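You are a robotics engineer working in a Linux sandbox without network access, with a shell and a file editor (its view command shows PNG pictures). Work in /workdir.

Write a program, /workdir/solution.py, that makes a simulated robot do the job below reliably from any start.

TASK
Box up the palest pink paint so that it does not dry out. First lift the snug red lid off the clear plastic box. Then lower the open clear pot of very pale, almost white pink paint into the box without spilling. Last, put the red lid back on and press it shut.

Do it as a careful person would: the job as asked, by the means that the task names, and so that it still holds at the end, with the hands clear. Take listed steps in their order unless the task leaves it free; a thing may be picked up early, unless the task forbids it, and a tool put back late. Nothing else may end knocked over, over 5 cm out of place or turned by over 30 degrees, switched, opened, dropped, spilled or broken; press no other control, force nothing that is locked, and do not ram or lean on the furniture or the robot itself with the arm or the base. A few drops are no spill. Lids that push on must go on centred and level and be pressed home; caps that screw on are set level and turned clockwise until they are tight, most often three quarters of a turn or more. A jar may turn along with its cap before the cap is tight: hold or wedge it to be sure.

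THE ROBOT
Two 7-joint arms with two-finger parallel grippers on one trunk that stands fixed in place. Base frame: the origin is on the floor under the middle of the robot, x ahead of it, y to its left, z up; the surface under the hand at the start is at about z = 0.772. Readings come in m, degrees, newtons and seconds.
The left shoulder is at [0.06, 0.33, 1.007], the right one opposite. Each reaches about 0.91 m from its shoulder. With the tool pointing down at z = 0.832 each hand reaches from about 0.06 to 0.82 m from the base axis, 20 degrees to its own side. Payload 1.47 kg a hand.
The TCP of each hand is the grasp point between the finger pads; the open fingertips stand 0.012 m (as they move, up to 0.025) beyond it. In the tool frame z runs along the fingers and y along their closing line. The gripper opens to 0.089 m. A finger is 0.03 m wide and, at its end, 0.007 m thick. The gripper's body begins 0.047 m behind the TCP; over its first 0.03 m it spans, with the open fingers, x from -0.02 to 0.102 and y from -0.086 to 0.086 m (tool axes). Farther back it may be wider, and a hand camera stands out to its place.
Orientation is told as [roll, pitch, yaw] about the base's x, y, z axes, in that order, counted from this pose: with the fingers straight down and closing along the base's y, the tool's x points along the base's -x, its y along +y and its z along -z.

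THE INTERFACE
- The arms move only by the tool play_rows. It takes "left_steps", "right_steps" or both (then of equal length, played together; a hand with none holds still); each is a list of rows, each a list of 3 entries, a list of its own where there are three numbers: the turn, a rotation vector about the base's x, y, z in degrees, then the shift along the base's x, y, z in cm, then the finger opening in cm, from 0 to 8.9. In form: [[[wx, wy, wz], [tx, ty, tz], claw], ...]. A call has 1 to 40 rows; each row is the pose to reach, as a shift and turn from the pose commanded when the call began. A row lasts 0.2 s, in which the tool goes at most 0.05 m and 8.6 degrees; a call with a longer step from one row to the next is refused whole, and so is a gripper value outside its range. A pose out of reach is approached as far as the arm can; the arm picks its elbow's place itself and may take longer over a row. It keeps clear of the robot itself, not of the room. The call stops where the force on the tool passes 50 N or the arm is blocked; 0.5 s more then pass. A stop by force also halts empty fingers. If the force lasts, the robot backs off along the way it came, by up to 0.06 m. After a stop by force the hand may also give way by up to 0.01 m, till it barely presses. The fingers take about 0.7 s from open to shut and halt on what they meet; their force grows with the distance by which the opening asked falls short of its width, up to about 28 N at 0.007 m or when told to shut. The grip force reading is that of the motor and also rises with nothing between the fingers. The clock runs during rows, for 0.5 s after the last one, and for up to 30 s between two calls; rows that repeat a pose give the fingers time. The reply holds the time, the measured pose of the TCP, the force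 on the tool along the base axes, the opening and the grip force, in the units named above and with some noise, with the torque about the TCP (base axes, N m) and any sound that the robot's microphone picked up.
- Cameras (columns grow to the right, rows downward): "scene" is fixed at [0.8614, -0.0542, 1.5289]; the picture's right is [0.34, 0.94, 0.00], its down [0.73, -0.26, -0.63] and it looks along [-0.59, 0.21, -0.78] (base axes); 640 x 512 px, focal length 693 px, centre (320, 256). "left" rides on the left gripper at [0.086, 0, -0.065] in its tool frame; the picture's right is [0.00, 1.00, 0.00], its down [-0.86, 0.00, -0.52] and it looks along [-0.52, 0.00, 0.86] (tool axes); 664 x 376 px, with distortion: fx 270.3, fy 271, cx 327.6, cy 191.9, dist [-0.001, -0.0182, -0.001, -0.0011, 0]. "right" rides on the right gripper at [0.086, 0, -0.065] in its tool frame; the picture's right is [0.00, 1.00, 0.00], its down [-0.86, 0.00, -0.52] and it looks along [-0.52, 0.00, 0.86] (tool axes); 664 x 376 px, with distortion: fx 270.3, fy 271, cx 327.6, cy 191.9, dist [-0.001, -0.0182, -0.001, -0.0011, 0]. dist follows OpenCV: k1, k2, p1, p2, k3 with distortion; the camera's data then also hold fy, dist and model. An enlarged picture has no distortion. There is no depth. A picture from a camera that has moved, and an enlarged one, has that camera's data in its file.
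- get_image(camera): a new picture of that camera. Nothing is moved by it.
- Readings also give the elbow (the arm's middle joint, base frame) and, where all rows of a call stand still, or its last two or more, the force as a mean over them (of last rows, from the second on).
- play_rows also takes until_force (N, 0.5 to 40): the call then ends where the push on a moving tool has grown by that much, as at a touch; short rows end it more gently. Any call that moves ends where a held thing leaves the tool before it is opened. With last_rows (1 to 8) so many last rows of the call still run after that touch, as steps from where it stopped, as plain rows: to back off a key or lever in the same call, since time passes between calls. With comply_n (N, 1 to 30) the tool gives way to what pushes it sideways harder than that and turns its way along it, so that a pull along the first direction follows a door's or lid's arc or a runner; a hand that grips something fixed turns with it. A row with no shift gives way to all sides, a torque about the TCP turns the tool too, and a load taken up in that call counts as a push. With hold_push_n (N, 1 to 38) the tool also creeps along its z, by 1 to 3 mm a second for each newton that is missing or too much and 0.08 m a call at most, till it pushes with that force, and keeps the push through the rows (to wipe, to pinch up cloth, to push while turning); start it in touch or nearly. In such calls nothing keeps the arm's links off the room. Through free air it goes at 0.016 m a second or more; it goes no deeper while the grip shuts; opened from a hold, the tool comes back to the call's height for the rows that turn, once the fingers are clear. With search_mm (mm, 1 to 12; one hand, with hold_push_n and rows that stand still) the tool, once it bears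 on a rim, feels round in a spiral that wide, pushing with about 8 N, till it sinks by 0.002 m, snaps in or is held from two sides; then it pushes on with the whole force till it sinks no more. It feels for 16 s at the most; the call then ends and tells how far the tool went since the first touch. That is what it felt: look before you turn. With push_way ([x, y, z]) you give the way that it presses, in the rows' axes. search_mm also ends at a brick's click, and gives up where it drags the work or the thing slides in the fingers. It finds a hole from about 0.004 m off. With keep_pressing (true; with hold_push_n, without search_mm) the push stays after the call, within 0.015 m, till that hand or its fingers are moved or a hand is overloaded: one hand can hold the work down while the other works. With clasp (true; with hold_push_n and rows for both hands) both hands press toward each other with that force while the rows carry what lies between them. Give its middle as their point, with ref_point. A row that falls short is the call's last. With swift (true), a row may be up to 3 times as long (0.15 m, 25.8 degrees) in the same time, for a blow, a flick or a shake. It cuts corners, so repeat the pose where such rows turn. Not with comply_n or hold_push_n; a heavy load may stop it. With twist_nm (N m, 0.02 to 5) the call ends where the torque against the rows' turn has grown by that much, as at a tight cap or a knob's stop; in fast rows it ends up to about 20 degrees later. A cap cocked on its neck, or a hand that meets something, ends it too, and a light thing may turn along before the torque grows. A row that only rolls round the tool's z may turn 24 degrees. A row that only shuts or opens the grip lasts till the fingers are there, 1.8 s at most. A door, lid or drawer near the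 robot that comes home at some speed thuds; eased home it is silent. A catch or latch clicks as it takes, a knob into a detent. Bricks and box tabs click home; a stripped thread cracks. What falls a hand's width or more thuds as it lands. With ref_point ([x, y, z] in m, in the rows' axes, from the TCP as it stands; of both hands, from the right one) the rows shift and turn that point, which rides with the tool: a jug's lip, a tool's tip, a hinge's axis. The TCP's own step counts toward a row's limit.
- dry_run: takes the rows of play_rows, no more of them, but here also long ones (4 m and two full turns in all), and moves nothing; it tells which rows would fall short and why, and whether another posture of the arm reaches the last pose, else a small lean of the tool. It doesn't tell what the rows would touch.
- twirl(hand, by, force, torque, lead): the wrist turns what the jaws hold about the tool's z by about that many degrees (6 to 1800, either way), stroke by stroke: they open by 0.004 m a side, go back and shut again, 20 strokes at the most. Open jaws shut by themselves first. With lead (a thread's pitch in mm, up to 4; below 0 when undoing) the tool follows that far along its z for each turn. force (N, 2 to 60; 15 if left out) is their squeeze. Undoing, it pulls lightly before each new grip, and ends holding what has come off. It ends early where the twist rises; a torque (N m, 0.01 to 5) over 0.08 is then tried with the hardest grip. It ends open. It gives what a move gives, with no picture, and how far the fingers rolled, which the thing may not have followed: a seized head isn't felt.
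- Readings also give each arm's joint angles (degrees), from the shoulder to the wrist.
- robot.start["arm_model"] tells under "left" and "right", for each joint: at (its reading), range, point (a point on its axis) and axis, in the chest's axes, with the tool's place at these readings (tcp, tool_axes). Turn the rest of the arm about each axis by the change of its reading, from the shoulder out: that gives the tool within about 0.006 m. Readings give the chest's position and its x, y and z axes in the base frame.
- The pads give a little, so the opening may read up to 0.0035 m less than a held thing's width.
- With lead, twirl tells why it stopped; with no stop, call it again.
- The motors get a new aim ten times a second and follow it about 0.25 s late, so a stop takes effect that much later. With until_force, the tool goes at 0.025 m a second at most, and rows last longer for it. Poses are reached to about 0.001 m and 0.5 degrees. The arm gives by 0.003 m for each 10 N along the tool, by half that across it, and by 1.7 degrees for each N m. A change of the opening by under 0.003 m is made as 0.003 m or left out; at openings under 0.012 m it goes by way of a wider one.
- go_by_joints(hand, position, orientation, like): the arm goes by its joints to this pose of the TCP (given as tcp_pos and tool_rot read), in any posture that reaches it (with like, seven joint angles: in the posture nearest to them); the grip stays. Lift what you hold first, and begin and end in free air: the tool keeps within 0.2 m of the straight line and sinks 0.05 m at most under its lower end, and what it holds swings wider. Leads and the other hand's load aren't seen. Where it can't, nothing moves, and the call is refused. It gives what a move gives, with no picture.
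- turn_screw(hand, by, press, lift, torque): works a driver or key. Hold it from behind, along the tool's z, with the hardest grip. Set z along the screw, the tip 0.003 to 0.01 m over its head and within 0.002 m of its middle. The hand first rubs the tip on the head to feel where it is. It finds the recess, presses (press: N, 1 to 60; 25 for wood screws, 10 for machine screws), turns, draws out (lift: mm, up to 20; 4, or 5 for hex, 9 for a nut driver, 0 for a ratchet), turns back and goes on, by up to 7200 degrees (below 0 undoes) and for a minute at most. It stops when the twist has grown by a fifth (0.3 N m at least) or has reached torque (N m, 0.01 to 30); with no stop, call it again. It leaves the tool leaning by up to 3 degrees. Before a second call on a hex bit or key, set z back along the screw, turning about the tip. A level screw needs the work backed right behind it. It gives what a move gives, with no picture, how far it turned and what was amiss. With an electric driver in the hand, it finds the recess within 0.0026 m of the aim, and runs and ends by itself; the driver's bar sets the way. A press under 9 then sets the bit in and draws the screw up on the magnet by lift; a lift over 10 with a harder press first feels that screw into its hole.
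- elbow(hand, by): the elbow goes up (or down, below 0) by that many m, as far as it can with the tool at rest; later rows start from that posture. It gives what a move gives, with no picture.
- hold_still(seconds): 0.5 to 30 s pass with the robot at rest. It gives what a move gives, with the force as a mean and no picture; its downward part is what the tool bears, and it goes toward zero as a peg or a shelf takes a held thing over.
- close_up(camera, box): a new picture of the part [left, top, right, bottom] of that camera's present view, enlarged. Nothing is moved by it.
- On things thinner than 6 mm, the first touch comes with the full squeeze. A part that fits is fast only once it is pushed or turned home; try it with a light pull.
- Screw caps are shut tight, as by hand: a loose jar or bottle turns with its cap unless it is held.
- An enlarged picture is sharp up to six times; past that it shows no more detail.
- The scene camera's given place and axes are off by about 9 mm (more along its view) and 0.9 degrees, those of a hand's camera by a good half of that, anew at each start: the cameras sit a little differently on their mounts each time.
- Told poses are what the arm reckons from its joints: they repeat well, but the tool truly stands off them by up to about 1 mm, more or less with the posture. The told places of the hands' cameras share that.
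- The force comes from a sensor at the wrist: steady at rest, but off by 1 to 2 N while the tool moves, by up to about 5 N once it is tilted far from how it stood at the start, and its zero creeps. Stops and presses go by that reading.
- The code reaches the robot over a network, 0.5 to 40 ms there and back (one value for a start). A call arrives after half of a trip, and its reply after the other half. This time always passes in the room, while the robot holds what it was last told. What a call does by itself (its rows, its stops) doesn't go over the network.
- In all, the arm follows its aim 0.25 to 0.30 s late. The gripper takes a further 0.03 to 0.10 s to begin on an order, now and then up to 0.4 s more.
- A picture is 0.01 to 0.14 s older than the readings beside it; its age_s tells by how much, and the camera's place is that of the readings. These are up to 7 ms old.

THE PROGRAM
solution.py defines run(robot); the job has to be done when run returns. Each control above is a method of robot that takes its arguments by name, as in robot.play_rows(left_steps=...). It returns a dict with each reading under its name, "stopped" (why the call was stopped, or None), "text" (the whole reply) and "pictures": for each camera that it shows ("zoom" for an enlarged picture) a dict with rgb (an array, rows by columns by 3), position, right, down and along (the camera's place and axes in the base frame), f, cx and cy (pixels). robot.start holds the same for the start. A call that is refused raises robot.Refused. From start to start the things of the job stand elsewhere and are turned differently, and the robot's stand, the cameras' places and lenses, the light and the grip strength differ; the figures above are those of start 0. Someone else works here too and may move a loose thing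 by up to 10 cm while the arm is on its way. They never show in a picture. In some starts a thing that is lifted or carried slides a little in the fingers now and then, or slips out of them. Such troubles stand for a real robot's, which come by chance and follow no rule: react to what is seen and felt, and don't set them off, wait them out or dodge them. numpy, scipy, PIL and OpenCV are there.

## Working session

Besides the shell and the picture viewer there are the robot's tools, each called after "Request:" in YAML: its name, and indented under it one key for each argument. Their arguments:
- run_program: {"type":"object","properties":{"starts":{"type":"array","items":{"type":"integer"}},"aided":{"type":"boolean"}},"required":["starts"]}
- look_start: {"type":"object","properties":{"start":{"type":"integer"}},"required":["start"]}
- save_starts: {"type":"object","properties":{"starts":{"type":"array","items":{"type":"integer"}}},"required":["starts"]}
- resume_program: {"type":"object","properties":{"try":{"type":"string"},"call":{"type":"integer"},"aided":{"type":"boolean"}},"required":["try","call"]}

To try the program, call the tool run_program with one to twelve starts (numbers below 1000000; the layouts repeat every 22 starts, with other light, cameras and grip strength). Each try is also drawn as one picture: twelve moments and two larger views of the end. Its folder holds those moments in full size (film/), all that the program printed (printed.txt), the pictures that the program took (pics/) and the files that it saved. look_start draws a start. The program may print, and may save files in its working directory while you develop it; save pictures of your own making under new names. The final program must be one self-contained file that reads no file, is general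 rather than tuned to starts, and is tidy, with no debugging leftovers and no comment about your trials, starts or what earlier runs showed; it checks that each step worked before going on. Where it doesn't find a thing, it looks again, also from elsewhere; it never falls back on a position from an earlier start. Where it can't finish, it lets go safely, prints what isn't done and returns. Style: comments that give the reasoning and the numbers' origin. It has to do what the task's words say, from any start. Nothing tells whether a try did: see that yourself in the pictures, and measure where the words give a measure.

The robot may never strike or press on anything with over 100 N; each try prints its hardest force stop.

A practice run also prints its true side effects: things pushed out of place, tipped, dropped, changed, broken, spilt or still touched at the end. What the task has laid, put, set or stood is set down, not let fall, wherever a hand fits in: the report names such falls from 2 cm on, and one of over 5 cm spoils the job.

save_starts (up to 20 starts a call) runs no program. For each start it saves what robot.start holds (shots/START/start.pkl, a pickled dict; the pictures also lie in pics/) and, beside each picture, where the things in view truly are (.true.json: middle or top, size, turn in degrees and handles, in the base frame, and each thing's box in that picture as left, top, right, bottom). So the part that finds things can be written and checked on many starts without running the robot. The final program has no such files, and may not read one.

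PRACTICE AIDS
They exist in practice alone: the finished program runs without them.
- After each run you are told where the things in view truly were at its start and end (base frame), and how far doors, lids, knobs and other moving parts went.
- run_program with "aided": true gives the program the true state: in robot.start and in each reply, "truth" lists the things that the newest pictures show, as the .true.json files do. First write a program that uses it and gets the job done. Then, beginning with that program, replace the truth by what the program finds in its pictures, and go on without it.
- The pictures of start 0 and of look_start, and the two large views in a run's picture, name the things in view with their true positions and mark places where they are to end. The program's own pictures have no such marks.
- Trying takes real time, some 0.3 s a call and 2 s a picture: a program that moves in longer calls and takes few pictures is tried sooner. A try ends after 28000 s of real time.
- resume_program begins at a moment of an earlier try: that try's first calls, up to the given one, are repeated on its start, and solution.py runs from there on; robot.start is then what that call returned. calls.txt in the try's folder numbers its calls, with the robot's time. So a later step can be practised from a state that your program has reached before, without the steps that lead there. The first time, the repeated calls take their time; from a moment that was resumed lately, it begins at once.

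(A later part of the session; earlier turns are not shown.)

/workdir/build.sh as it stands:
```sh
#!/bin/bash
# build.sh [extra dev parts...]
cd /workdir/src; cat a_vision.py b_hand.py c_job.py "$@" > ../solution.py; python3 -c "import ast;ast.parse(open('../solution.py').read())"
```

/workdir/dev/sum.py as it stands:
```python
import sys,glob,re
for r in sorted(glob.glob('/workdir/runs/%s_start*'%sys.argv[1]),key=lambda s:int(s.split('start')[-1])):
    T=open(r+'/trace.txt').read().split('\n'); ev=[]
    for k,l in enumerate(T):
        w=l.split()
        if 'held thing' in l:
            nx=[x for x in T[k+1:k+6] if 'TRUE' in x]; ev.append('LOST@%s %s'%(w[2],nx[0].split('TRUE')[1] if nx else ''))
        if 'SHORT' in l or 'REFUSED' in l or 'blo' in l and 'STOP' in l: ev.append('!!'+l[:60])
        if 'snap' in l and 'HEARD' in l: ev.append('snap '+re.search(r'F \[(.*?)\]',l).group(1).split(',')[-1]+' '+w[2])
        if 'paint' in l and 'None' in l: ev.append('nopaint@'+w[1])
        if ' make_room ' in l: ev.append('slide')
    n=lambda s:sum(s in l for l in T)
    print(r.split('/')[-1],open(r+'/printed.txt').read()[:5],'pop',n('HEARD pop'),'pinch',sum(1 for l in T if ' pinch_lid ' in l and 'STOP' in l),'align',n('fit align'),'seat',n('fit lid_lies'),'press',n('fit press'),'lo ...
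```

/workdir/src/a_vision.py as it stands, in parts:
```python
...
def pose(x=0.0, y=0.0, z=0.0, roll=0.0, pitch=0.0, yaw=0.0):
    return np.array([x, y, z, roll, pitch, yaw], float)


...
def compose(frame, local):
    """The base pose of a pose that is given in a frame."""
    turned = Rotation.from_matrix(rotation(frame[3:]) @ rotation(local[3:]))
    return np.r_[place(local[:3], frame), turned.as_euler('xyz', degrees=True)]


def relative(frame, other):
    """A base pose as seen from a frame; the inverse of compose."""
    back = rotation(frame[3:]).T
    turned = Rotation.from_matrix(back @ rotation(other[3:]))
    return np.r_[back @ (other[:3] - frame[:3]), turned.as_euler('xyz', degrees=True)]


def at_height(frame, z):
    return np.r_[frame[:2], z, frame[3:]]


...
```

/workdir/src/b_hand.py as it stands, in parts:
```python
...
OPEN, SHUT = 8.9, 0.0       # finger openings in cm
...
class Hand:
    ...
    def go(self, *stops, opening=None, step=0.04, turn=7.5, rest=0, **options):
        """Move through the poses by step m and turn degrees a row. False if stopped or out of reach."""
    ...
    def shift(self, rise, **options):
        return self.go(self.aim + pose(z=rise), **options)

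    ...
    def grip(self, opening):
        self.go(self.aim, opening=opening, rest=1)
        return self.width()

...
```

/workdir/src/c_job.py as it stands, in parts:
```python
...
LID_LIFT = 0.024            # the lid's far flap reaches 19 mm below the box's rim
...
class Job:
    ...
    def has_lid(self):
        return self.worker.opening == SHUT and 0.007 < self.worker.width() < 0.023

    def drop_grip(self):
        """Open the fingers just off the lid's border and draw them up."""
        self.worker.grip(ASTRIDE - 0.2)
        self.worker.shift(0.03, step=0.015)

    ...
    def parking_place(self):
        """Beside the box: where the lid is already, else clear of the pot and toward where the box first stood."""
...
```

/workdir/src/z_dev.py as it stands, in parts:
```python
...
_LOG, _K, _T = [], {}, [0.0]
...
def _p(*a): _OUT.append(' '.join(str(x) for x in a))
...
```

Request:
run_program:
  starts: [36,37,38,39,40,41,42,43,45,46,49,56]
  aided: true

```text
start 36: the program ran to its end; ended at 130 s after 97 calls; force stops 0; side effects: none; picture: runs/025_start36/film.png
truly, at the start (base frame, m): odds box middle [0.53, 0.05, 0.802], turned 0.0 degrees; pot of pale pink paint middle [0.635, -0.057, 0.799], turned 77.0 degrees; lid middle [0.53, 0.05, 0.831], turned 0.0 degrees; rinse jar middle [0.76, -0.245, 0.822], turned -90.0 degrees
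truly, at the end (base frame, m): odds box middle [0.53, 0.05, 0.802], turned 0.0 degrees; lid middle [0.53, 0.05, 0.831], turned 0.0 degrees; rinse jar middle [0.76, -0.245, 0.822], turned -90.0 degrees; pot of violet paint middle [0.777, 0.005, 0.799], turned -143.0 degrees; canvas middle [0.785, -0.4, 0.78], turned -88.0 degrees; pot of violet paint middle [0.771, 0.169, 0.799], turned -139.0 degrees; pot of violet paint middle [0.831, 0.112, 0.855], turned -121.0 degrees; pot lid middle [0.831, 0.111, 0.822], turned -125.0 degrees; pot of violet paint middle [0.831, 0.111, 0.799], turned -125.0 degrees; canvas middle [0.785, -0.58, 0.78], turned -93.0 degrees
Done: the pot is in the box and the lid is shut.
t 129.6

start 37: the program ran to its end; ended at 129 s after 99 calls; force stops 0; side effects: none; picture: runs/025_start37/film.png
truly, at the start (base frame, m): odds box middle [0.48, 0.0, 0.802], turned 0.0 degrees; pot of pale pink paint middle [0.507, 0.123, 0.799], turned 113.0 degrees; lid middle [0.48, 0.0, 0.831], turned 0.0 degrees; finished canvas middle [0.52, 0.43, 0.756], turned -99.0 degrees; pot of violet paint middle [0.721, 0.119, 0.799], turned -139.0 degrees
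truly, at the end (base frame, m): odds box middle [0.481, -0.001, 0.802], turned 0.0 degrees; lid middle [0.481, -0.001, 0.831], turned 0.0 degrees; finished canvas middle [0.52, 0.43, 0.756], turned -99.0 degrees; pot of cobalt paint middle [0.681, 0.436, 0.775], turned -131.0 degrees; pot of cobalt paint middle [0.767, 0.351, 0.775], turned -141.0 degrees; pot of violet paint middle [0.727, -0.045, 0.799], turned -143.0 degrees; pot of cobalt paint middle [0.763, 0.437, 0.775], turned -109.0 degrees; pot of violet paint middle [0.721, 0.119, 0.799], turned -139.0 degrees; cup of sky blue paint middle [0.749, 0.533, 0.775], turned -126.0 degrees; pot of violet paint middle [0.781, 0.062, 0.855], turned -121.0 degrees; pot lid middle [0.781, 0.061, 0.822], turned -125.0 degrees; pot of violet paint middle [0.781, 0.061, 0.799], turned -125.0 degrees; sheet of paper middle [0.5, 0.69, 0.748], its own corners [[0.421, 0.791, 0.748], [0.432, 0.581, 0.749], [0.58, 0.589, 0.748], [0.569, 0.799, 0.748]], 100% lying open
Done: the pot is in the box and the lid is shut.
t 128.7

start 38: the program ran to its end; ended at 132 s after 103 calls; force stops 0; side effects: none; picture: runs/025_start38/film.png
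truly, at the start (base frame, m): odds box middle [0.53, -0.05, 0.802], turned 0.0 degrees; pot of pale pink paint middle [0.669, 0.058, 0.799], turned 93.0 degrees; lid middle [0.53, -0.05, 0.831], turned 0.0 degrees
truly, at the end (base frame, m): odds box middle [0.53, -0.05, 0.802], turned 0.0 degrees; lid middle [0.53, -0.05, 0.831], turned 0.0 degrees; finished canvas middle [0.57, 0.38, 0.756], turned -99.0 degrees; pot of cobalt paint middle [0.731, 0.386, 0.775], turned -131.0 degrees; pot of violet paint middle [0.777, -0.095, 0.799], turned -143.0 degrees; pot of violet paint middle [0.771, 0.069, 0.799], turned -139.0 degrees; sheet of paper middle [0.55, 0.64, 0.748], its own corners [[0.471, 0.741, 0.748], [0.482, 0.531, 0.749], [0.629, 0.539, 0.748], [0.618, 0.749, 0.748]], 100% lying open; pot of cobalt paint middle [0.813, 0.387, 0.775], turned -109.0 degrees; cup of sky blue paint middle [0.799, 0.483, 0.775], turned -126.0 degrees; pot of cobalt paint middle [0.817, 0.302, 0.775], turned -141.0 degrees; pot of violet paint middle [0.831, 0.012, 0.855], turned -121.0 degrees; pot lid middle [0.831, 0.011, 0.822], turned -125.0 degrees; pot of violet paint middle [0.831, 0.011, 0.799], turned -125.0 degrees
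Done: the pot is in the box and the lid is shut.
t 131.8

start 39: the program ran to its end; ended at 131 s after 99 calls; force stops 0; side effects: none; picture: runs/025_start39/film.png
truly, at the start (base frame, m): odds box middle [0.53, -0.05, 0.802], turned 0.0 degrees; pot of pale pink paint middle [0.651, 0.071, 0.799], turned -121.0 degrees; lid middle [0.53, -0.05, 0.831], turned 0.0 degrees
truly, at the end (base frame, m): odds box middle [0.531, -0.049, 0.802], turned 0.0 degrees; lid middle [0.531, -0.049, 0.831], turned 0.0 degrees; finished canvas middle [0.57, 0.38, 0.756], turned -99.0 degrees; pot of cobalt paint middle [0.731, 0.386, 0.775], turned -131.0 degrees; pot of violet paint middle [0.777, -0.095, 0.799], turned -143.0 degrees; pot of violet paint middle [0.771, 0.069, 0.799], turned -139.0 degrees; sheet of paper middle [0.55, 0.64, 0.748], its own corners [[0.471, 0.741, 0.748], [0.482, 0.531, 0.749], [0.629, 0.539, 0.748], [0.618, 0.749, 0.748]], 100% lying open; pot of cobalt paint middle [0.813, 0.387, 0.775], turned -109.0 degrees; cup of sky blue paint middle [0.799, 0.483, 0.775], turned -126.0 degrees; pot of cobalt paint middle [0.817, 0.302, 0.775], turned -141.0 degrees; pot of violet paint middle [0.831, 0.012, 0.855], turned -121.0 degrees; pot lid middle [0.831, 0.011, 0.822], turned -125.0 degrees; pot of violet paint middle [0.831, 0.011, 0.799], turned -125.0 degrees
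Done: the pot is in the box and the lid is shut.
t 131.2

start 40: the program ran to its end; ended at 136 s after 102 calls; force stops 0; side effects: none; picture: runs/025_start40/film.png
truly, at the start (base frame, m): odds box middle [0.48, 0.0, 0.802], turned 0.0 degrees; pot of pale pink paint middle [0.59, 0.168, 0.799], turned -154.0 degrees; lid middle [0.48, 0.0, 0.831], turned 0.0 degrees; rinse jar middle [0.71, -0.295, 0.822], turned -90.0 degrees; pot of violet paint middle [0.727, -0.045, 0.799], turned -143.0 degrees
truly, at the end (base frame, m): odds box middle [0.48, 0.001, 0.802], turned -1.0 degrees; pot of pale pink paint middle [0.494, 0.002, 0.803], turned -156.0 degrees; lid middle [0.48, 0.001, 0.831], turned -1.0 degrees; finished canvas middle [0.52, 0.43, 0.756], turned -99.0 degrees; pot of cobalt paint middle [0.681, 0.436, 0.775], turned -131.0 degrees; pot of cobalt paint middle [0.767, 0.351, 0.775], turned -141.0 degrees; pot of violet paint middle [0.727, -0.045, 0.799], turned -143.0 degrees; pot of cobalt paint middle [0.763, 0.437, 0.775], turned -109.0 degrees; pot of violet paint middle [0.721, 0.119, 0.799], turned -139.0 degrees; cup of sky blue paint middle [0.749, 0.533, 0.775], turned -126.0 degrees; pot of violet paint middle [0.781, 0.062, 0.855], turned -121.0 degrees; pot lid middle [0.781, 0.061, 0.822], turned -125.0 degrees; pot of violet paint middle [0.781, 0.061, 0.799], turned -125.0 degrees; sheet of paper middle [0.5, 0.69, 0.748], its own corners [[0.421, 0.791, 0.748], [0.432, 0.581, 0.749], [0.58, 0.589, 0.748], [0.569, 0.799, 0.748]], 100% lying open
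Done: the pot is in the box and the lid is shut.
t 135.9

start 41: the program ran to its end; ended at 133 s after 100 calls; force stops 0; side effects: none; picture: runs/025_start41/film.png
truly, at the start (base frame, m): odds box middle [0.53, 0.0, 0.802], turned 0.0 degrees; pot of pale pink paint middle [0.648, 0.149, 0.799], turned 69.0 degrees; lid middle [0.53, 0.0, 0.831], turned 0.0 degrees; pot of violet paint middle [0.777, -0.045, 0.799], turned -143.0 degrees; rinse jar middle [0.76, -0.295, 0.822], turned -90.0 degrees; finished canvas middle [0.57, 0.43, 0.756], turned -99.0 degrees
truly, at the end (base frame, m): odds box middle [0.532, 0.002, 0.802], turned -1.0 degrees; lid middle [0.532, 0.002, 0.831], turned -1.0 degrees; finished canvas middle [0.57, 0.43, 0.756], turned -99.0 degrees; pot of cobalt paint middle [0.731, 0.436, 0.775], turned -131.0 degrees; pot of violet paint middle [0.777, -0.045, 0.799], turned -143.0 degrees; pot of violet paint middle [0.771, 0.119, 0.799], turned -139.0 degrees; pot of cobalt paint middle [0.817, 0.352, 0.775], turned -141.0 degrees; pot of cobalt paint middle [0.813, 0.437, 0.775], turned -109.0 degrees; pot of violet paint middle [0.831, 0.062, 0.855], turned -121.0 degrees; pot lid middle [0.831, 0.061, 0.822], turned -125.0 degrees; pot of violet paint middle [0.831, 0.061, 0.799], turned -125.0 degrees; cup of sky blue paint middle [0.799, 0.533, 0.775], turned -126.0 degrees
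Done: the pot is in the box and the lid is shut.
t 133.4

start 42: the program ran to its end; ended at 130 s after 98 calls; force stops 0; side effects: none; picture: runs/025_start42/film.png
truly, at the start (base frame, m): odds box middle [0.58, 0.05, 0.802], turned 0.0 degrees; pot of pale pink paint middle [0.723, -0.071, 0.799], turned -159.0 degrees; lid middle [0.58, 0.05, 0.831], turned 0.0 degrees
truly, at the end (base frame, m): odds box middle [0.58, 0.051, 0.802], turned 0.0 degrees; lid middle [0.58, 0.051, 0.831], turned 0.0 degrees; pot of violet paint middle [0.827, 0.005, 0.799], turned -143.0 degrees; pot of violet paint middle [0.821, 0.169, 0.799], turned -139.0 degrees; rinse jar middle [0.81, -0.245, 0.822], turned -90.0 degrees; pot of violet paint middle [0.881, 0.112, 0.855], turned -121.0 degrees; canvas middle [0.835, -0.4, 0.78], turned -88.0 degrees; pot lid middle [0.881, 0.111, 0.822], turned -125.0 degrees; pot of violet paint middle [0.881, 0.111, 0.799], turned -125.0 degrees
Done: the pot is in the box and the lid is shut.
t 129.8

start 43: the program ran to its end; ended at 130 s after 105 calls; force stops 0; side effects: none; picture: runs/025_start43/film.png
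truly, at the start (base frame, m): odds box middle [0.53, -0.05, 0.802], turned 0.0 degrees; pot of pale pink paint middle [0.596, 0.081, 0.799], turned -16.0 degrees; lid middle [0.53, -0.05, 0.831], turned 0.0 degrees
truly, at the end (base frame, m): odds box middle [0.53, -0.05, 0.802], turned 0.0 degrees; lid middle [0.53, -0.05, 0.831], turned 0.0 degrees; finished canvas middle [0.57, 0.38, 0.756], turned -99.0 degrees; pot of cobalt paint middle [0.731, 0.386, 0.775], turned -131.0 degrees; pot of violet paint middle [0.777, -0.095, 0.799], turned -143.0 degrees; pot of violet paint middle [0.771, 0.069, 0.799], turned -139.0 degrees; sheet of paper middle [0.55, 0.64, 0.748], its own corners [[0.471, 0.741, 0.748], [0.482, 0.531, 0.749], [0.629, 0.539, 0.748], [0.618, 0.749, 0.748]], 100% lying open; pot of cobalt paint middle [0.813, 0.387, 0.775], turned -109.0 degrees; cup of sky blue paint middle [0.799, 0.483, 0.775], turned -126.0 degrees; pot of cobalt paint middle [0.817, 0.302, 0.775], turned -141.0 degrees; pot of violet paint middle [0.831, 0.012, 0.855], turned -121.0 degrees; pot lid middle [0.831, 0.011, 0.822], turned -125.0 degrees; pot of violet paint middle [0.831, 0.011, 0.799], turned -125.0 degrees
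Done: the pot is in the box and the lid is shut.
t 129.7

start 45: the program ran to its end; ended at 131 s after 96 calls; force stops 0; side effects: none; picture: runs/025_start45/film.png
truly, at the start (base frame, m): odds box middle [0.53, -0.05, 0.802], turned 0.0 degrees; pot of pale pink paint middle [0.661, -0.171, 0.799], turned -147.0 degrees; lid middle [0.53, -0.05, 0.831], turned 0.0 degrees
truly, at the end (base frame, m): odds box middle [0.531, -0.052, 0.802], turned 1.0 degrees; lid middle [0.531, -0.052, 0.831], turned 1.0 degrees; rinse jar middle [0.76, -0.345, 0.822], turned -90.0 degrees; pot of violet paint middle [0.777, -0.095, 0.799], turned -143.0 degrees; pot of violet paint middle [0.771, 0.069, 0.799], turned -139.0 degrees; canvas middle [0.785, -0.5, 0.78], turned -88.0 degrees; pot of violet paint middle [0.831, 0.012, 0.855], turned -121.0 degrees; pot lid middle [0.831, 0.011, 0.822], turned -125.0 degrees; pot of violet paint middle [0.831, 0.011, 0.799], turned -125.0 degrees
Done: the pot is in the box and the lid is shut.
t 131.0

start 46: the program ran to its end; ended at 145 s after 119 calls; force stops 0; side effects: none; picture: runs/025_start46/film.png
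truly, at the start (base frame, m): odds box middle [0.53, -0.05, 0.802], turned 0.0 degrees; pot of pale pink paint middle [0.679, -0.132, 0.799], turned 1.0 degrees; lid middle [0.53, -0.05, 0.831], turned 0.0 degrees; rinse jar middle [0.76, -0.345, 0.822], turned -90.0 degrees
truly, at the end (base frame, m): odds box middle [0.531, -0.051, 0.802], turned 0.0 degrees; lid middle [0.531, -0.051, 0.831], turned 0.0 degrees; rinse jar middle [0.76, -0.345, 0.822], turned -90.0 degrees; pot of violet paint middle [0.777, -0.095, 0.799], turned -143.0 degrees; pot of violet paint middle [0.771, 0.069, 0.799], turned -139.0 degrees; canvas middle [0.785, -0.5, 0.78], turned -88.0 degrees; pot of violet paint middle [0.831, 0.012, 0.855], turned -121.0 degrees; pot lid middle [0.831, 0.011, 0.822], turned -125.0 degrees; pot of violet paint middle [0.831, 0.011, 0.799], turned -125.0 degrees
Done: the pot is in the box and the lid is shut.
t 144.5

start 49: the program ran to its end; ended at 134 s after 101 calls; force stops 0; side effects: none; picture: runs/025_start49/film.png
truly, at the start (base frame, m): odds box middle [0.53, 0.0, 0.802], turned 0.0 degrees; pot of pale pink paint middle [0.67, -0.013, 0.799], turned 1.0 degrees; lid middle [0.53, 0.0, 0.831], turned 0.0 degrees
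truly, at the end (base frame, m): odds box middle [0.53, 0.0, 0.802], turned 0.0 degrees; pot of pale pink paint middle [0.543, 0.002, 0.803], turned 91.0 degrees; lid middle [0.53, 0.0, 0.831], turned 0.0 degrees; rinse jar middle [0.76, -0.295, 0.822], turned -90.0 degrees; pot of violet paint middle [0.777, -0.045, 0.799], turned -143.0 degrees; pot of violet paint middle [0.771, 0.119, 0.799], turned -139.0 degrees; canvas middle [0.785, -0.45, 0.78], turned -88.0 degrees; pot of violet paint middle [0.831, 0.062, 0.855], turned -121.0 degrees; pot lid middle [0.831, 0.061, 0.822], turned -125.0 degrees; pot of violet paint middle [0.831, 0.061, 0.799], turned -125.0 degrees
Done: the pot is in the box and the lid is shut.
t 134.2

start 56: the program ran to its end; ended at 133 s after 99 calls; force stops 0; side effects: none; picture: runs/025_start56/film.png
truly, at the start (base frame, m): odds box middle [0.58, 0.0, 0.802], turned 0.0 degrees; pot of pale pink paint middle [0.713, 0.162, 0.799], turned -23.0 degrees; lid middle [0.58, 0.0, 0.831], turned 0.0 degrees
truly, at the end (base frame, m): odds box middle [0.58, 0.0, 0.802], turned 0.0 degrees; lid middle [0.58, 0.0, 0.831], turned 0.0 degrees; finished canvas middle [0.62, 0.43, 0.756], turned -99.0 degrees; pot of violet paint middle [0.827, -0.045, 0.799], turned -143.0 degrees; pot of violet paint middle [0.821, 0.119, 0.799], turned -139.0 degrees; pot of cobalt paint middle [0.781, 0.436, 0.775], turned -131.0 degrees; pot of violet paint middle [0.881, 0.062, 0.855], turned -121.0 degrees; pot lid middle [0.881, 0.061, 0.822], turned -125.0 degrees; pot of violet paint middle [0.881, 0.061, 0.799], turned -125.0 degrees
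Done: the pot is in the box and the lid is shut.
t 133.1
```

```bash
cd /workdir; python3 dev/sum.py 025
```

```text
025_start36 Done: pop 1 pinch 2 align 2 seat 1 press 1 locate 3 ['snap  26.3 press_lid']
025_start37 Done: pop 1 pinch 2 align 3 seat 1 press 1 locate 3 ['snap  22.2 press_lid']
025_start38 Done: pop 1 pinch 2 align 4 seat 1 press 1 locate 3 ['nopaint@tie_cameras', 'LOST@park_lid  lid [0.537, -0.184, 0.787] yaw 2.0 tilt 5', 'snap  19.8 press_lid']
025_start39 Done: pop 1 pinch 2 align 3 seat 1 press 1 locate 3 ['snap  18.9 press_lid']
025_start40 Done: pop 1 pinch 2 align 2 seat 1 press 1 locate 3 ['snap  30.4 press_lid']
025_start41 Done: pop 1 pinch 2 align 3 seat 1 press 1 locate 3 ['snap  28.4 press_lid']
025_start42 Done: pop 1 pinch 2 align 2 seat 1 press 1 locate 3 ['nopaint@tie_cameras', 'snap  17.7 press_lid']
025_start43 Done: pop 1 pinch 2 align 5 seat 1 press 1 locate 3 ['snap  20.3 press_lid']
025_start45 Done: pop 1 pinch 2 align 2 seat 1 press 1 locate 3 ['snap  22.7 press_lid']
025_start46 Done: pop 1 pinch 3 align 4 seat 2 press 1 locate 5 ['nopaint@tie_cameras', 'LOST@align_lid  lid [0.532, -0.053, 0.839] yaw 0.0 tilt 7', 'snap  22.1 press_lid']
025_start49 Done: pop 1 pinch 2 align 3 seat 1 press 1 locate 3 ['nopaint@tie_cameras', 'snap  29.3 press_lid']
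025_start56 Done: pop 1 pinch 2 align 2 seat 1 press 1 locate 3 ['snap  31.8 press_lid']
```

```bash
cd /workdir; grep -c "TRUE odd" runs/02[1-5]_start*/trace.txt | grep -v ":1$"; cat > src/x_drop.py <<'E'

# ---- injected lid drops
_rng = [None]; _left = dict(A=1, B=2)
_run0 = _run
def _run(robot):
    _rng[0] = np.random.default_rng(int(abs(robot.start['left_tcp_pos'][0]) * 1e4 + abs(robot.start['right_tcp_pos'][1]) * 1e6)); _run0(robot)
def _drop(job, side, phase):
    w = job.worker; r = _rng[0]; _left[phase] -= 1
    off = r.uniform(0.015, 0.115); grip = relative(job.lid, w.aim)
    t = compose(compose(job.box, pose(r.uniform(-.004, .008), side * off, LID_LIFT + 0.002, yaw=r.uniform(-4, 4))), grip)
    w.go(at_height(w.aim, t[2]), t, step=0.025)
    w.grip(4.0); w.shift(0.01); w.grip(SHUT)
    _p('   INJECT', phase, 'off %.3f' % off, _K['lid']['centre'], _K['lid']['tilt'])
_park, _lay = Job.park_lid, Job.lay_lid_on
def park_lid(self):
    if _left['A'] and self.has_lid(): _drop(self, np.sign(relative(self.box, self.parking_place())[1]), 'A')
    _park(self)
def lay_lid_on(self):
    off = relative(self.box, self.lid)[1]
    if _left['B'] and self.has_lid() and abs(off) > 0.1:
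        _drop(self, np.sign(off), 'B'); self.drop_grip(); return
    _lay(self)
Job.park_lid, Job.lay_lid_on = park_lid, lay_lid_on
E
sed -i "s/        if ' make_room ' in l/        if 'INJECT' in l: ev.append(l.strip())\n        if ' make_room ' in l/" dev/sum.py; ./build.sh z_dev.py x_drop.py
```

```text
runs/021_start1/trace.txt:3
runs/021_start5/trace.txt:3
runs/024_start22/trace.txt:2
runs/024_start25/trace.txt:3
runs/024_start30/trace.txt:2
runs/024_start6/trace.txt:2
runs/025_start39/trace.txt:2
runs/025_start40/trace.txt:4
runs/025_start41/trace.txt:2
runs/025_start45/trace.txt:2
```

Request:
run_program:
  starts: [64,47,48,50,57,58,60,66,67,71]
  aided: true

```text
start 64: the program ran to its end; ended at 211 s after 178 calls; force stops 0; side effects: none; picture: runs/026_start64/film.png
truly, at the start (base frame, m): odds box middle [0.58, 0.05, 0.802], turned 0.0 degrees; pot of pale pink paint middle [0.723, -0.071, 0.799], turned -159.0 degrees; lid middle [0.58, 0.05, 0.831], turned 0.0 degrees
truly, at the end (base frame, m): odds box middle [0.58, 0.049, 0.802], turned 0.0 degrees; pot of pale pink paint middle [0.59, 0.051, 0.803], turned -70.0 degrees; lid middle [0.58, 0.049, 0.831], turned 0.0 degrees; pot of violet paint middle [0.827, 0.005, 0.799], turned -143.0 degrees; pot of violet paint middle [0.821, 0.169, 0.799], turned -139.0 degrees; rinse jar middle [0.81, -0.245, 0.822], turned -90.0 degrees; pot of violet paint middle [0.881, 0.112, 0.855], turned -121.0 degrees; canvas middle [0.835, -0.4, 0.78], turned -88.0 degrees; pot lid middle [0.881, 0.111, 0.822], turned -125.0 degrees; pot of violet paint middle [0.881, 0.111, 0.799], turned -125.0 degrees
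Done: the pot is in the box and the lid is shut.
t 211.4

start 47: the program ran to its end; ended at 201 s after 187 calls; force stops 0; side effects: none; picture: runs/026_start47/film.png
truly, at the start (base frame, m): odds box middle [0.58, 0.0, 0.802], turned 0.0 degrees; pot of pale pink paint middle [0.635, -0.114, 0.799], turned -95.0 degrees; lid middle [0.58, 0.0, 0.831], turned 0.0 degrees
truly, at the end (base frame, m): odds box middle [0.58, 0.001, 0.802], turned 0.0 degrees; lid middle [0.58, 0.001, 0.831], turned 0.0 degrees; pot of violet paint middle [0.827, -0.045, 0.799], turned -143.0 degrees; rinse jar middle [0.81, -0.295, 0.822], turned -90.0 degrees; pot of violet paint middle [0.821, 0.119, 0.799], turned -139.0 degrees; pot of violet paint middle [0.881, 0.062, 0.855], turned -121.0 degrees; pot lid middle [0.881, 0.061, 0.822], turned -125.0 degrees; canvas middle [0.835, -0.45, 0.78], turned -88.0 degrees; pot of violet paint middle [0.881, 0.061, 0.799], turned -125.0 degrees
Done: the pot is in the box and the lid is shut.
t 201.0

start 48: the program ran to its end; ended at 186 s after 164 calls; force stops 0; side effects: none; picture: runs/026_start48/film.png
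truly, at the start (base frame, m): odds box middle [0.58, 0.0, 0.802], turned 0.0 degrees; pot of pale pink paint middle [0.67, 0.111, 0.799], turned 0.0 degrees; lid middle [0.58, 0.0, 0.831], turned 0.0 degrees
truly, at the end (base frame, m): odds box middle [0.58, -0.001, 0.802], turned 0.0 degrees; lid middle [0.58, -0.001, 0.831], turned 0.0 degrees; finished canvas middle [0.62, 0.43, 0.756], turned -99.0 degrees; pot of violet paint middle [0.827, -0.045, 0.799], turned -143.0 degrees; pot of violet paint middle [0.821, 0.119, 0.799], turned -139.0 degrees; pot of cobalt paint middle [0.781, 0.436, 0.775], turned -131.0 degrees; pot of violet paint middle [0.881, 0.062, 0.855], turned -121.0 degrees; pot lid middle [0.881, 0.061, 0.822], turned -125.0 degrees; pot of violet paint middle [0.881, 0.061, 0.799], turned -125.0 degrees
Done: the pot is in the box and the lid is shut.
t 186.1

start 50: the program ran to its end; ended at 260 s after 236 calls; force stops 1, the hardest at 50 N; side effects: none; picture: runs/026_start50/film.png
truly, at the start (base frame, m): odds box middle [0.48, -0.05, 0.802], turned 0.0 degrees; pot of pale pink paint middle [0.558, 0.06, 0.799], turned 139.0 degrees; lid middle [0.48, -0.05, 0.831], turned 0.0 degrees
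truly, at the end (base frame, m): odds box middle [0.481, -0.049, 0.802], turned -1.0 degrees; lid middle [0.481, -0.049, 0.831], turned -1.0 degrees; finished canvas middle [0.52, 0.38, 0.756], turned -99.0 degrees; pot of cobalt paint middle [0.681, 0.386, 0.775], turned -131.0 degrees; pot of cobalt paint middle [0.763, 0.387, 0.775], turned -109.0 degrees; pot of violet paint middle [0.727, -0.095, 0.799], turned -143.0 degrees; pot of cobalt paint middle [0.767, 0.302, 0.775], turned -141.0 degrees; cup of sky blue paint middle [0.749, 0.483, 0.775], turned -126.0 degrees; pot of violet paint middle [0.721, 0.069, 0.799], turned -139.0 degrees; sheet of paper middle [0.5, 0.64, 0.748], its own corners [[0.421, 0.741, 0.748], [0.432, 0.531, 0.749], [0.579, 0.539, 0.748], [0.568, 0.749, 0.748]], 100% lying open; pot of violet paint middle [0.781, 0.012, 0.855], turned -121.0 degrees; cup of sky blue paint middle [0.808, 0.569, 0.831], turned -121.0 degrees; pot lid middle [0.781, 0.011, 0.822], turned -125.0 degrees; cup of sky blue paint middle [0.824, 0.473, 0.775], turned -124.0 degrees; pot of violet paint middle [0.781, 0.011, 0.799], turned -125.0 degrees; cup lid middle [0.808, 0.568, 0.801], turned 49.0 degrees
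Done: the pot is in the box and the lid is shut.
t 260.4

start 57: the program ran to its end; ended at 196 s after 173 calls; force stops 0; side effects: none; picture: runs/026_start57/film.png
truly, at the start (base frame, m): odds box middle [0.53, -0.05, 0.802], turned 0.0 degrees; pot of pale pink paint middle [0.561, 0.062, 0.799], turned -92.0 degrees; lid middle [0.53, -0.05, 0.831], turned 0.0 degrees
truly, at the end (base frame, m): odds box middle [0.53, -0.051, 0.802], turned 0.0 degrees; lid middle [0.53, -0.051, 0.831], turned 0.0 degrees; finished canvas middle [0.57, 0.38, 0.756], turned -99.0 degrees; pot of cobalt paint middle [0.731, 0.386, 0.775], turned -131.0 degrees; pot of violet paint middle [0.777, -0.095, 0.799], turned -143.0 degrees; pot of violet paint middle [0.771, 0.069, 0.799], turned -139.0 degrees; sheet of paper middle [0.55, 0.64, 0.748], its own corners [[0.471, 0.741, 0.748], [0.482, 0.531, 0.749], [0.63, 0.539, 0.748], [0.619, 0.749, 0.748]], 100% lying open; pot of cobalt paint middle [0.813, 0.387, 0.775], turned -109.0 degrees; cup of sky blue paint middle [0.799, 0.483, 0.775], turned -126.0 degrees; pot of cobalt paint middle [0.817, 0.301, 0.775], turned -141.0 degrees; pot of violet paint middle [0.831, 0.012, 0.855], turned -121.0 degrees; pot lid middle [0.831, 0.011, 0.822], turned -125.0 degrees; pot of violet paint middle [0.831, 0.011, 0.799], turned -125.0 degrees
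Done: the pot is in the box and the lid is shut.
t 195.8

start 58: the program ran to its end; ended at 224 s after 192 calls; force stops 1, the hardest at 50 N; side effects: none; picture: runs/026_start58/film.png
truly, at the start (base frame, m): odds box middle [0.53, 0.05, 0.802], turned 0.0 degrees; pot of pale pink paint middle [0.635, -0.057, 0.799], turned 77.0 degrees; lid middle [0.53, 0.05, 0.831], turned 0.0 degrees; rinse jar middle [0.76, -0.245, 0.822], turned -90.0 degrees; pot of violet paint middle [0.771, 0.169, 0.799], turned -139.0 degrees; finished canvas middle [0.57, 0.48, 0.756], turned -99.0 degrees
truly, at the end (base frame, m): odds box middle [0.53, 0.05, 0.802], turned 0.0 degrees; lid middle [0.53, 0.05, 0.831], turned 1.0 degrees; rinse jar middle [0.76, -0.245, 0.822], turned -90.0 degrees; pot of violet paint middle [0.777, 0.005, 0.799], turned -143.0 degrees; canvas middle [0.785, -0.4, 0.78], turned -88.0 degrees; pot of violet paint middle [0.771, 0.169, 0.799], turned -139.0 degrees; pot of violet paint middle [0.831, 0.112, 0.855], turned -121.0 degrees; pot lid middle [0.831, 0.111, 0.822], turned -125.0 degrees; pot of violet paint middle [0.831, 0.111, 0.799], turned -125.0 degrees; canvas middle [0.785, -0.58, 0.78], turned -93.0 degrees
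Done: the pot is in the box and the lid is shut.
t 223.5

start 60: the program ran to its end; ended at 229 s after 197 calls; force stops 0; side effects: none; picture: runs/026_start60/film.png
truly, at the start (base frame, m): odds box middle [0.53, -0.05, 0.802], turned 0.0 degrees; pot of pale pink paint middle [0.669, 0.058, 0.799], turned 93.0 degrees; lid middle [0.53, -0.05, 0.831], turned 0.0 degrees
truly, at the end (base frame, m): odds box middle [0.53, -0.05, 0.802], turned 0.0 degrees; lid middle [0.53, -0.05, 0.831], turned 0.0 degrees; finished canvas middle [0.57, 0.38, 0.756], turned -99.0 degrees; pot of cobalt paint middle [0.731, 0.386, 0.775], turned -131.0 degrees; pot of violet paint middle [0.777, -0.095, 0.799], turned -143.0 degrees; pot of violet paint middle [0.771, 0.069, 0.799], turned -139.0 degrees; sheet of paper middle [0.55, 0.64, 0.748], its own corners [[0.471, 0.741, 0.748], [0.482, 0.531, 0.749], [0.63, 0.539, 0.748], [0.619, 0.749, 0.748]], 100% lying open; pot of cobalt paint middle [0.813, 0.387, 0.775], turned -109.0 degrees; cup of sky blue paint middle [0.799, 0.483, 0.775], turned -126.0 degrees; pot of cobalt paint middle [0.817, 0.301, 0.775], turned -141.0 degrees; pot of violet paint middle [0.831, 0.012, 0.855], turned -121.0 degrees; pot lid middle [0.831, 0.011, 0.822], turned -125.0 degrees; pot of violet paint middle [0.831, 0.011, 0.799], turned -125.0 degrees
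Done: the pot is in the box and the lid is shut.
t 228.5

start 66: the program ran to its end; ended at 203 s after 177 calls; force stops 0; side effects: none; picture: runs/026_start66/film.png
truly, at the start (base frame, m): odds box middle [0.48, 0.05, 0.802], turned 0.0 degrees; pot of pale pink paint middle [0.59, 0.218, 0.799], turned 125.0 degrees; lid middle [0.48, 0.05, 0.831], turned 0.0 degrees; finished canvas middle [0.52, 0.48, 0.756], turned -99.0 degrees; pot of violet paint middle [0.721, 0.169, 0.799], turned -139.0 degrees; rinse jar middle [0.71, -0.245, 0.822], turned -90.0 degrees
truly, at the end (base frame, m): odds box middle [0.48, 0.05, 0.802], turned 0.0 degrees; lid middle [0.48, 0.05, 0.831], turned 0.0 degrees; finished canvas middle [0.52, 0.48, 0.756], turned -99.0 degrees; pot of cobalt paint middle [0.681, 0.486, 0.775], turned -131.0 degrees; pot of violet paint middle [0.721, 0.169, 0.799], turned -139.0 degrees; pot of cobalt paint middle [0.767, 0.401, 0.775], turned -141.0 degrees; pot of violet paint middle [0.727, 0.005, 0.799], turned -143.0 degrees; pot of cobalt paint middle [0.763, 0.487, 0.775], turned -109.0 degrees; pot of violet paint middle [0.781, 0.112, 0.855], turned -121.0 degrees; pot of violet paint middle [0.798, 0.186, 0.799], turned -137.0 degrees; cup of sky blue paint middle [0.749, 0.583, 0.775], turned -126.0 degrees; pot lid middle [0.781, 0.111, 0.822], turned -125.0 degrees; pot of violet paint middle [0.781, 0.111, 0.799], turned -125.0 degrees
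Done: the pot is in the box and the lid is shut.
t 203.2

start 67: the program ran to its end; ended at 201 s after 174 calls; force stops 0; side effects: none; picture: runs/026_start67/film.png
truly, at the start (base frame, m): odds box middle [0.53, -0.05, 0.802], turned 0.0 degrees; pot of pale pink paint middle [0.661, -0.171, 0.799], turned -147.0 degrees; lid middle [0.53, -0.05, 0.831], turned 0.0 degrees
truly, at the end (base frame, m): odds box middle [0.53, -0.05, 0.802], turned 0.0 degrees; pot of pale pink paint middle [0.541, -0.052, 0.803], turned -147.0 degrees; lid middle [0.53, -0.05, 0.831], turned 0.0 degrees; rinse jar middle [0.76, -0.345, 0.822], turned -90.0 degrees; pot of violet paint middle [0.777, -0.095, 0.799], turned -143.0 degrees; pot of violet paint middle [0.771, 0.069, 0.799], turned -139.0 degrees; canvas middle [0.785, -0.5, 0.78], turned -88.0 degrees; pot of violet paint middle [0.831, 0.012, 0.855], turned -121.0 degrees; pot lid middle [0.831, 0.011, 0.822], turned -125.0 degrees; pot of violet paint middle [0.831, 0.011, 0.799], turned -125.0 degrees
Done: the pot is in the box and the lid is shut.
t 200.7

start 71: the program ran to its end; ended at 169 s after 145 calls; force stops 0; side effects: none; picture: runs/026_start71/film.png
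truly, at the start (base frame, m): odds box middle [0.53, 0.0, 0.802], turned 0.0 degrees; pot of pale pink paint middle [0.67, -0.013, 0.799], turned 1.0 degrees; lid middle [0.53, 0.0, 0.831], turned 0.0 degrees
truly, at the end (base frame, m): odds box middle [0.529, 0.0, 0.802], turned 0.0 degrees; lid middle [0.529, 0.0, 0.831], turned 0.0 degrees; rinse jar middle [0.76, -0.295, 0.822], turned -90.0 degrees; pot of violet paint middle [0.777, -0.045, 0.799], turned -143.0 degrees; pot of violet paint middle [0.771, 0.119, 0.799], turned -139.0 degrees; canvas middle [0.785, -0.45, 0.78], turned -88.0 degrees; pot of violet paint middle [0.831, 0.062, 0.855], turned -121.0 degrees; pot lid middle [0.831, 0.061, 0.822], turned -125.0 degrees; pot of violet paint middle [0.831, 0.061, 0.799], turned -125.0 degrees
Done: the pot is in the box and the lid is shut.
t 168.9
```

```bash
cd /workdir; python3 dev/sum.py 026
```

```text
026_start47 Done: pop 1 pinch 6 align 8 seat 5 press 1 locate 9 ['INJECT A off 0.102 [0.599, 0.105, 0.785] 3', 'slide', 'INJECT B off 0.108 [0.59, 0.082, 0.785] 3', 'slide', 'INJECT B off 0.096 [0.595, 0.05, 0.785] 3', 'slide', 'snap  28.6 press_lid']
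026_start48 Done: pop 1 pinch 4 align 2 seat 3 press 1 locate 12 ['INJECT A off 0.110 [0.579, -0.109, 0.785] 3', 'slide', 'INJECT B off 0.051 [0.583, -0.041, 0.814] 48', 'LOST@park_lid  lid [0.583, -0.116, 0.785] yaw 11.0 tilt 3', 'INJECT B off 0.079 [0.581, -0.052, 0.811] 42', 'LOST@park_lid  lid [0.582, -0.122, 0.785] yaw 6.0 tilt 3', 'snap  18.9 press_lid']
026_start50 Done: pop 1 pinch 9 align 5 seat 5 press 1 locate 17 ['INJECT A off 0.091 [0.482, -0.133, 0.81] 40', 'INJECT B off 0.046 [0.488, -0.115, 0.813] 46', 'INJECT B off 0.074 [0.483, -0.125, 0.811] 42', 'LOST@align_lid  lid [0.48, -0.056, 0.837] yaw 0.0 tilt 10', 'snap  29.3 press_lid']
026_start57 Done: pop 1 pinch 5 align 5 seat 4 press 1 locate 9 ['INJECT A off 0.094 [0.54, -0.162, 0.785] 3', 'slide', 'INJECT B off 0.107 [0.541, -0.137, 0.785] 3', 'slide', 'INJECT B off 0.082 [0.538, -0.072, 0.812] 45', 'snap  20.5 press_lid']
026_start58 Done: pop 1 pinch 7 align 4 seat 4 press 1 locate 12 ['INJECT A off 0.092 [0.544, 0.126, 0.811] 41', 'INJECT B off 0.085 [0.532, 0.126, 0.811] 42', 'INJECT B off 0.096 [0.535, 0.152, 0.785] 3', 'slide', 'snap  20.8 press_lid']
026_start60 Done: pop 1 pinch 6 align 4 seat 4 press 1 locate 13 ['nopaint@tie_cameras', 'INJECT A off 0.099 [0.53, -0.152, 0.798] 21', 'slide', 'INJECT B off 0.072 [0.544, -0.094, 0.811] 42', 'INJECT B off 0.104 [0.536, -0.127, 0.785] 3', 'slide', 'snap  20.9 press_lid']
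026_start64 Done: pop 1 pinch 4 align 3 seat 3 press 1 locate 12 ['INJECT A off 0.088 [0.589, 0.121, 0.812] 44', 'LOST@park_lid  lid [0.583, 0.215, 0.785] yaw -7.0 tilt 3', 'INJECT B off 0.083 [0.582, 0.13, 0.81] 41', 'INJECT B off 0.081 [0.594, 0.122, 0.811] 43', 'snap  17.2 press_lid']
026_start66 Done: pop 1 pinch 5 align 3 seat 3 press 1 locate 11 ['INJECT A off 0.052 [0.488, -0.015, 0.813] 46', 'INJECT B off 0.035 [0.482, 0.015, 0.836] 18', 'INJECT B off 0.041 [0.487, -0.017, 0.813] 45', 'snap  32.0 press_lid']
026_start67 Done: pop 1 pinch 4 align 3 seat 3 press 1 locate 11 ['INJECT A off 0.079 [0.537, 0.029, 0.811] 41', 'INJECT B off 0.056 [0.538, 0.014, 0.813] 47', 'LOST@park_lid  lid [0.54, 0.022, 0.814] yaw 2.0 tilt 40', 'INJECT B off 0.027 [0.531, -0.019, 0.836] 16', 'snap  20.8 press_lid']
026_start71 Done: pop 1 pinch 4 align 3 seat 3 press 1 locate 8 ['nopaint@tie_cameras', 'INJECT A off 0.087 [0.55, 0.114, 0.785] 3', 'slide', 'INJECT B off 0.112 [0.541, 0.084, 0.785] 3', 'slide', 'LOST@lay_lid_on  lid [0.529, -0.025, 0.836] yaw 2.0 tilt 14', 'INJECT B off 0.016 [0.529, -0.025, 0.836] 14', 'snap  30.4 press_lid']
```

```bash
cd /workdir; for s in 50 58; do echo "=== $s"; n=$(grep -nE "F \[.*\]" runs/026_start$s/trace.txt | grep press_lid | head -1 | cut -d: -f1); sed -n "$((n-8)),$((n+26))p" runs/026_start$s/trace.txt | cut -c1-175; done
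```

```text
=== 50
214 235.3 align_lid l [481.6 -5.7 873.8 0.3 -0.5 179.0] F [-0.3, 0.4, -0.3] w 0.0121    
        TRUE lid [0.48, -0.049, 0.845] yaw -1.0 tilt 1
      fit align_lid 62 LID [480.4 -50.2 845.1 -0.3 -0.1 -0.9] vs guess [-0.6 -0.7 0.3 0.2 -0.1 -0.4] [0.57 0.65] 
217 236.7 lay_lid_on l [481.9 -5.7 864.4 0.3 -0.5 179.0] F [0.3, 0.2, -0.2] w 0.0121    
        TRUE lid [0.48, -0.049, 0.835] yaw -1.0 tilt 1
218 237.8 drop_grip l [481.7 -5.1 864.1 0.6 -0.5 179.0] F [0.2, 0.3, -0.1] w 0.022    
219 239.8 drop_grip l [481.8 -5.0 893.4 0.6 -0.5 179.0] F [-0.1, 0.2, -0.1] w 0.022    
      fit lid_lies_in_seat 64 LID [481.2 -50.2 833.0 0.1 0.1 -0.6] vs guess [0.2 -0.5 -0.8 0.6 0.1 -0.1] [0.86 0.93] 
222 241.4 press_lid l [480.8 -49.6 886.0 0.6 0.0 179.1] F [-0.2, 0.3, -0.1] w 0.0    
223 242.2 press_lid l [480.3 -49.8 870.2 0.6 0.0 179.1] F [0.0, 0.3, 0.2] w 0.0    
224 244.1 press_lid l [480.9 -49.8 861.6 0.6 0.0 179.1] F [-0.2, 0.5, 0.9] w 0.0 STOP stopped in row 7 (left hand): the force on th   
225 245.4 press_lid l [481.1 -50.2 861.3 0.6 0.1 179.0] F [-3.1, 3.2, 8.8] w 0.0    
226 246.8 press_lid l [481.3 -50.3 861.1 0.8 0.2 179.0] F [-4.5, 4.5, 16.1] w 0.0    
        TRUE lid [0.482, -0.05, 0.832] yaw -1.0 tilt 0
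227 248.1 press_lid l [481.1 -50.3 860.9 0.8 0.2 179.0] F [-7.4, 7.0, 22.4] w 0.0    
228 249.4 press_lid l [481.6 -50.9 859.8 0.8 0.3 178.9] F [-9.6, 9.8, 29.3] w 0.0   HEARD snap 
229 251.4 press_lid l [480.8 -49.3 902.0 0.6 0.0 179.6] F [0.2, 0.4, 0.1] w 0.0    
      fit press_lid 66 LID [480.8 -50.1 831.9 0.1 0.1 -0.6] vs guess [-0.2 -0.4 0.1 0.6 0.1 -0.0] [0.88 0.92] 
232 252.6 let_go l [480.0 -48.8 999.2 0.6 0.0 179.6] F [0.1, 0.3, 0.1] w 0.0    
233 256.0 let_go l [500.1 360.5 1050.0 -0.1 0.0 90.1] F [0.0, 0.6, 0.2] w 0.0    [-0.6, -7.5, -3.1, 111.6, -0.5, 75.9, -93.4]
234 256.8 let_go r [418.8 -47.9 798.3 0.2 67.4 179.8] F [-0.5, -0.3, 0.3] w 0.0788    
235 257.9 release_box r [418.9 -47.9 798.4 0.2 67.4 179.8] F [0.1, 0.0, 0.4] w 0.0889    
236 260.4 release_box r [359.5 -47.6 919.4 0.3 67.4 180.0] F [0.1, -0.3, 0.1] w 0.0889    
=== 58
171 199.3 align_lid r [532.0 59.1 874.3 -0.4 -0.5 -179.6] F [0.1, -0.2, -0.4] w 0.012    
        TRUE lid [0.53, 0.017, 0.844] yaw 1.0 tilt 0
      fit align_lid 51 LID [531.8 16.6 844.8 -0.8 -0.2 0.3] vs guess [-0.2 0.4 0.6 -0.7 -0.3 -0.2] [0.44 0.51] 
174 200.7 lay_lid_on r [532.1 58.7 865.4 -0.8 -0.8 -179.5] F [0.3, 0.4, -0.5] w 0.012    
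        TRUE lid [0.53, 0.017, 0.835] yaw 1.0 tilt 1
175 201.9 drop_grip r [532.1 58.7 865.5 -0.8 -0.8 -179.5] F [-0.1, -0.1, -0.1] w 0.0221    
176 203.1 drop_grip r [531.5 58.0 895.2 -0.8 -0.8 -179.5] F [-0.4, -0.1, -0.2] w 0.0221    
      fit lid_lies_in_seat 53 LID [531.8 16.1 832.4 -0.2 0.0 0.5] vs guess [-0.2 -0.1 -0.8 -0.1 -0.1 0.1] [0.33 0.97] 
179 204.8 press_lid r [531.2 16.3 885.9 0.1 -0.4 -179.6] F [0.0, 0.0, -0.3] w 0.0    
180 205.8 press_lid r [531.6 15.8 870.3 0.1 -0.4 -179.6] F [0.0, -0.2, 0.3] w 0.0    
181 207.7 press_lid r [531.4 16.4 861.4 0.2 -0.4 -179.6] F [0.0, -0.3, 0.6] w 0.0 STOP stopped in row 7 (right hand): the force on t   
182 209.0 press_lid r [532.0 17.0 861.2 -0.1 0.0 -179.5] F [-1.4, -1.1, 7.3] w 0.0    
        TRUE lid [0.531, 0.017, 0.832] yaw 1.0 tilt 0
183 210.4 press_lid r [532.2 17.2 861.0 -0.1 0.0 -179.5] F [-5.3, -4.1, 15.5] w 0.0    
184 211.8 press_lid r [532.5 17.4 860.0 -0.1 0.1 -179.5] F [-7.4, -5.3, 20.8] w 0.0   HEARD snap 
185 213.6 press_lid r [532.4 16.7 901.1 0.0 -0.1 -179.6] F [0.2, -0.1, -0.4] w 0.0    
      fit press_lid 55 LID [531.8 16.3 831.2 -0.1 0.0 0.5] vs guess [-0.1 0.1 0.0 0.0 -0.1 0.1] [0.54 0.98] 
188 215.0 let_go r [531.8 16.4 1000.0 -0.1 0.0 -179.6] F [-0.1, -0.2, -0.4] w 0.0    
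189 218.3 let_go r [500.4 -360.9 1050.2 0.0 0.1 -90.0] F [0.2, 0.0, -0.1] w 0.0    [-0.1, -7.4, -3.6, 111.3, -0.4, 76.1, -93.7]
190 219.9 let_go l [470.0 50.7 799.2 -0.5 67.5 -180.0] F [-0.4, -0.7, 0.5] w 0.0788    
        TRUE odd [0.53, 0.05, 0.802] yaw 0.0 tilt 0
        TRUE pot [0.544, 0.051, 0.803] yaw 76.0 tilt 0
        TRUE lid [0.53, 0.05, 0.831] yaw 1.0 tilt 0
191 221.1 release_box l [469.7 49.9 799.4 -0.4 67.5 -180.0] F [-0.9, -0.4, 0.5] w 0.0889    
192 223.5 release_box l [409.8 50.4 920.5 -0.6 67.4 179.9] F [-1.0, -0.5, 0.5] w 0.0889    
```

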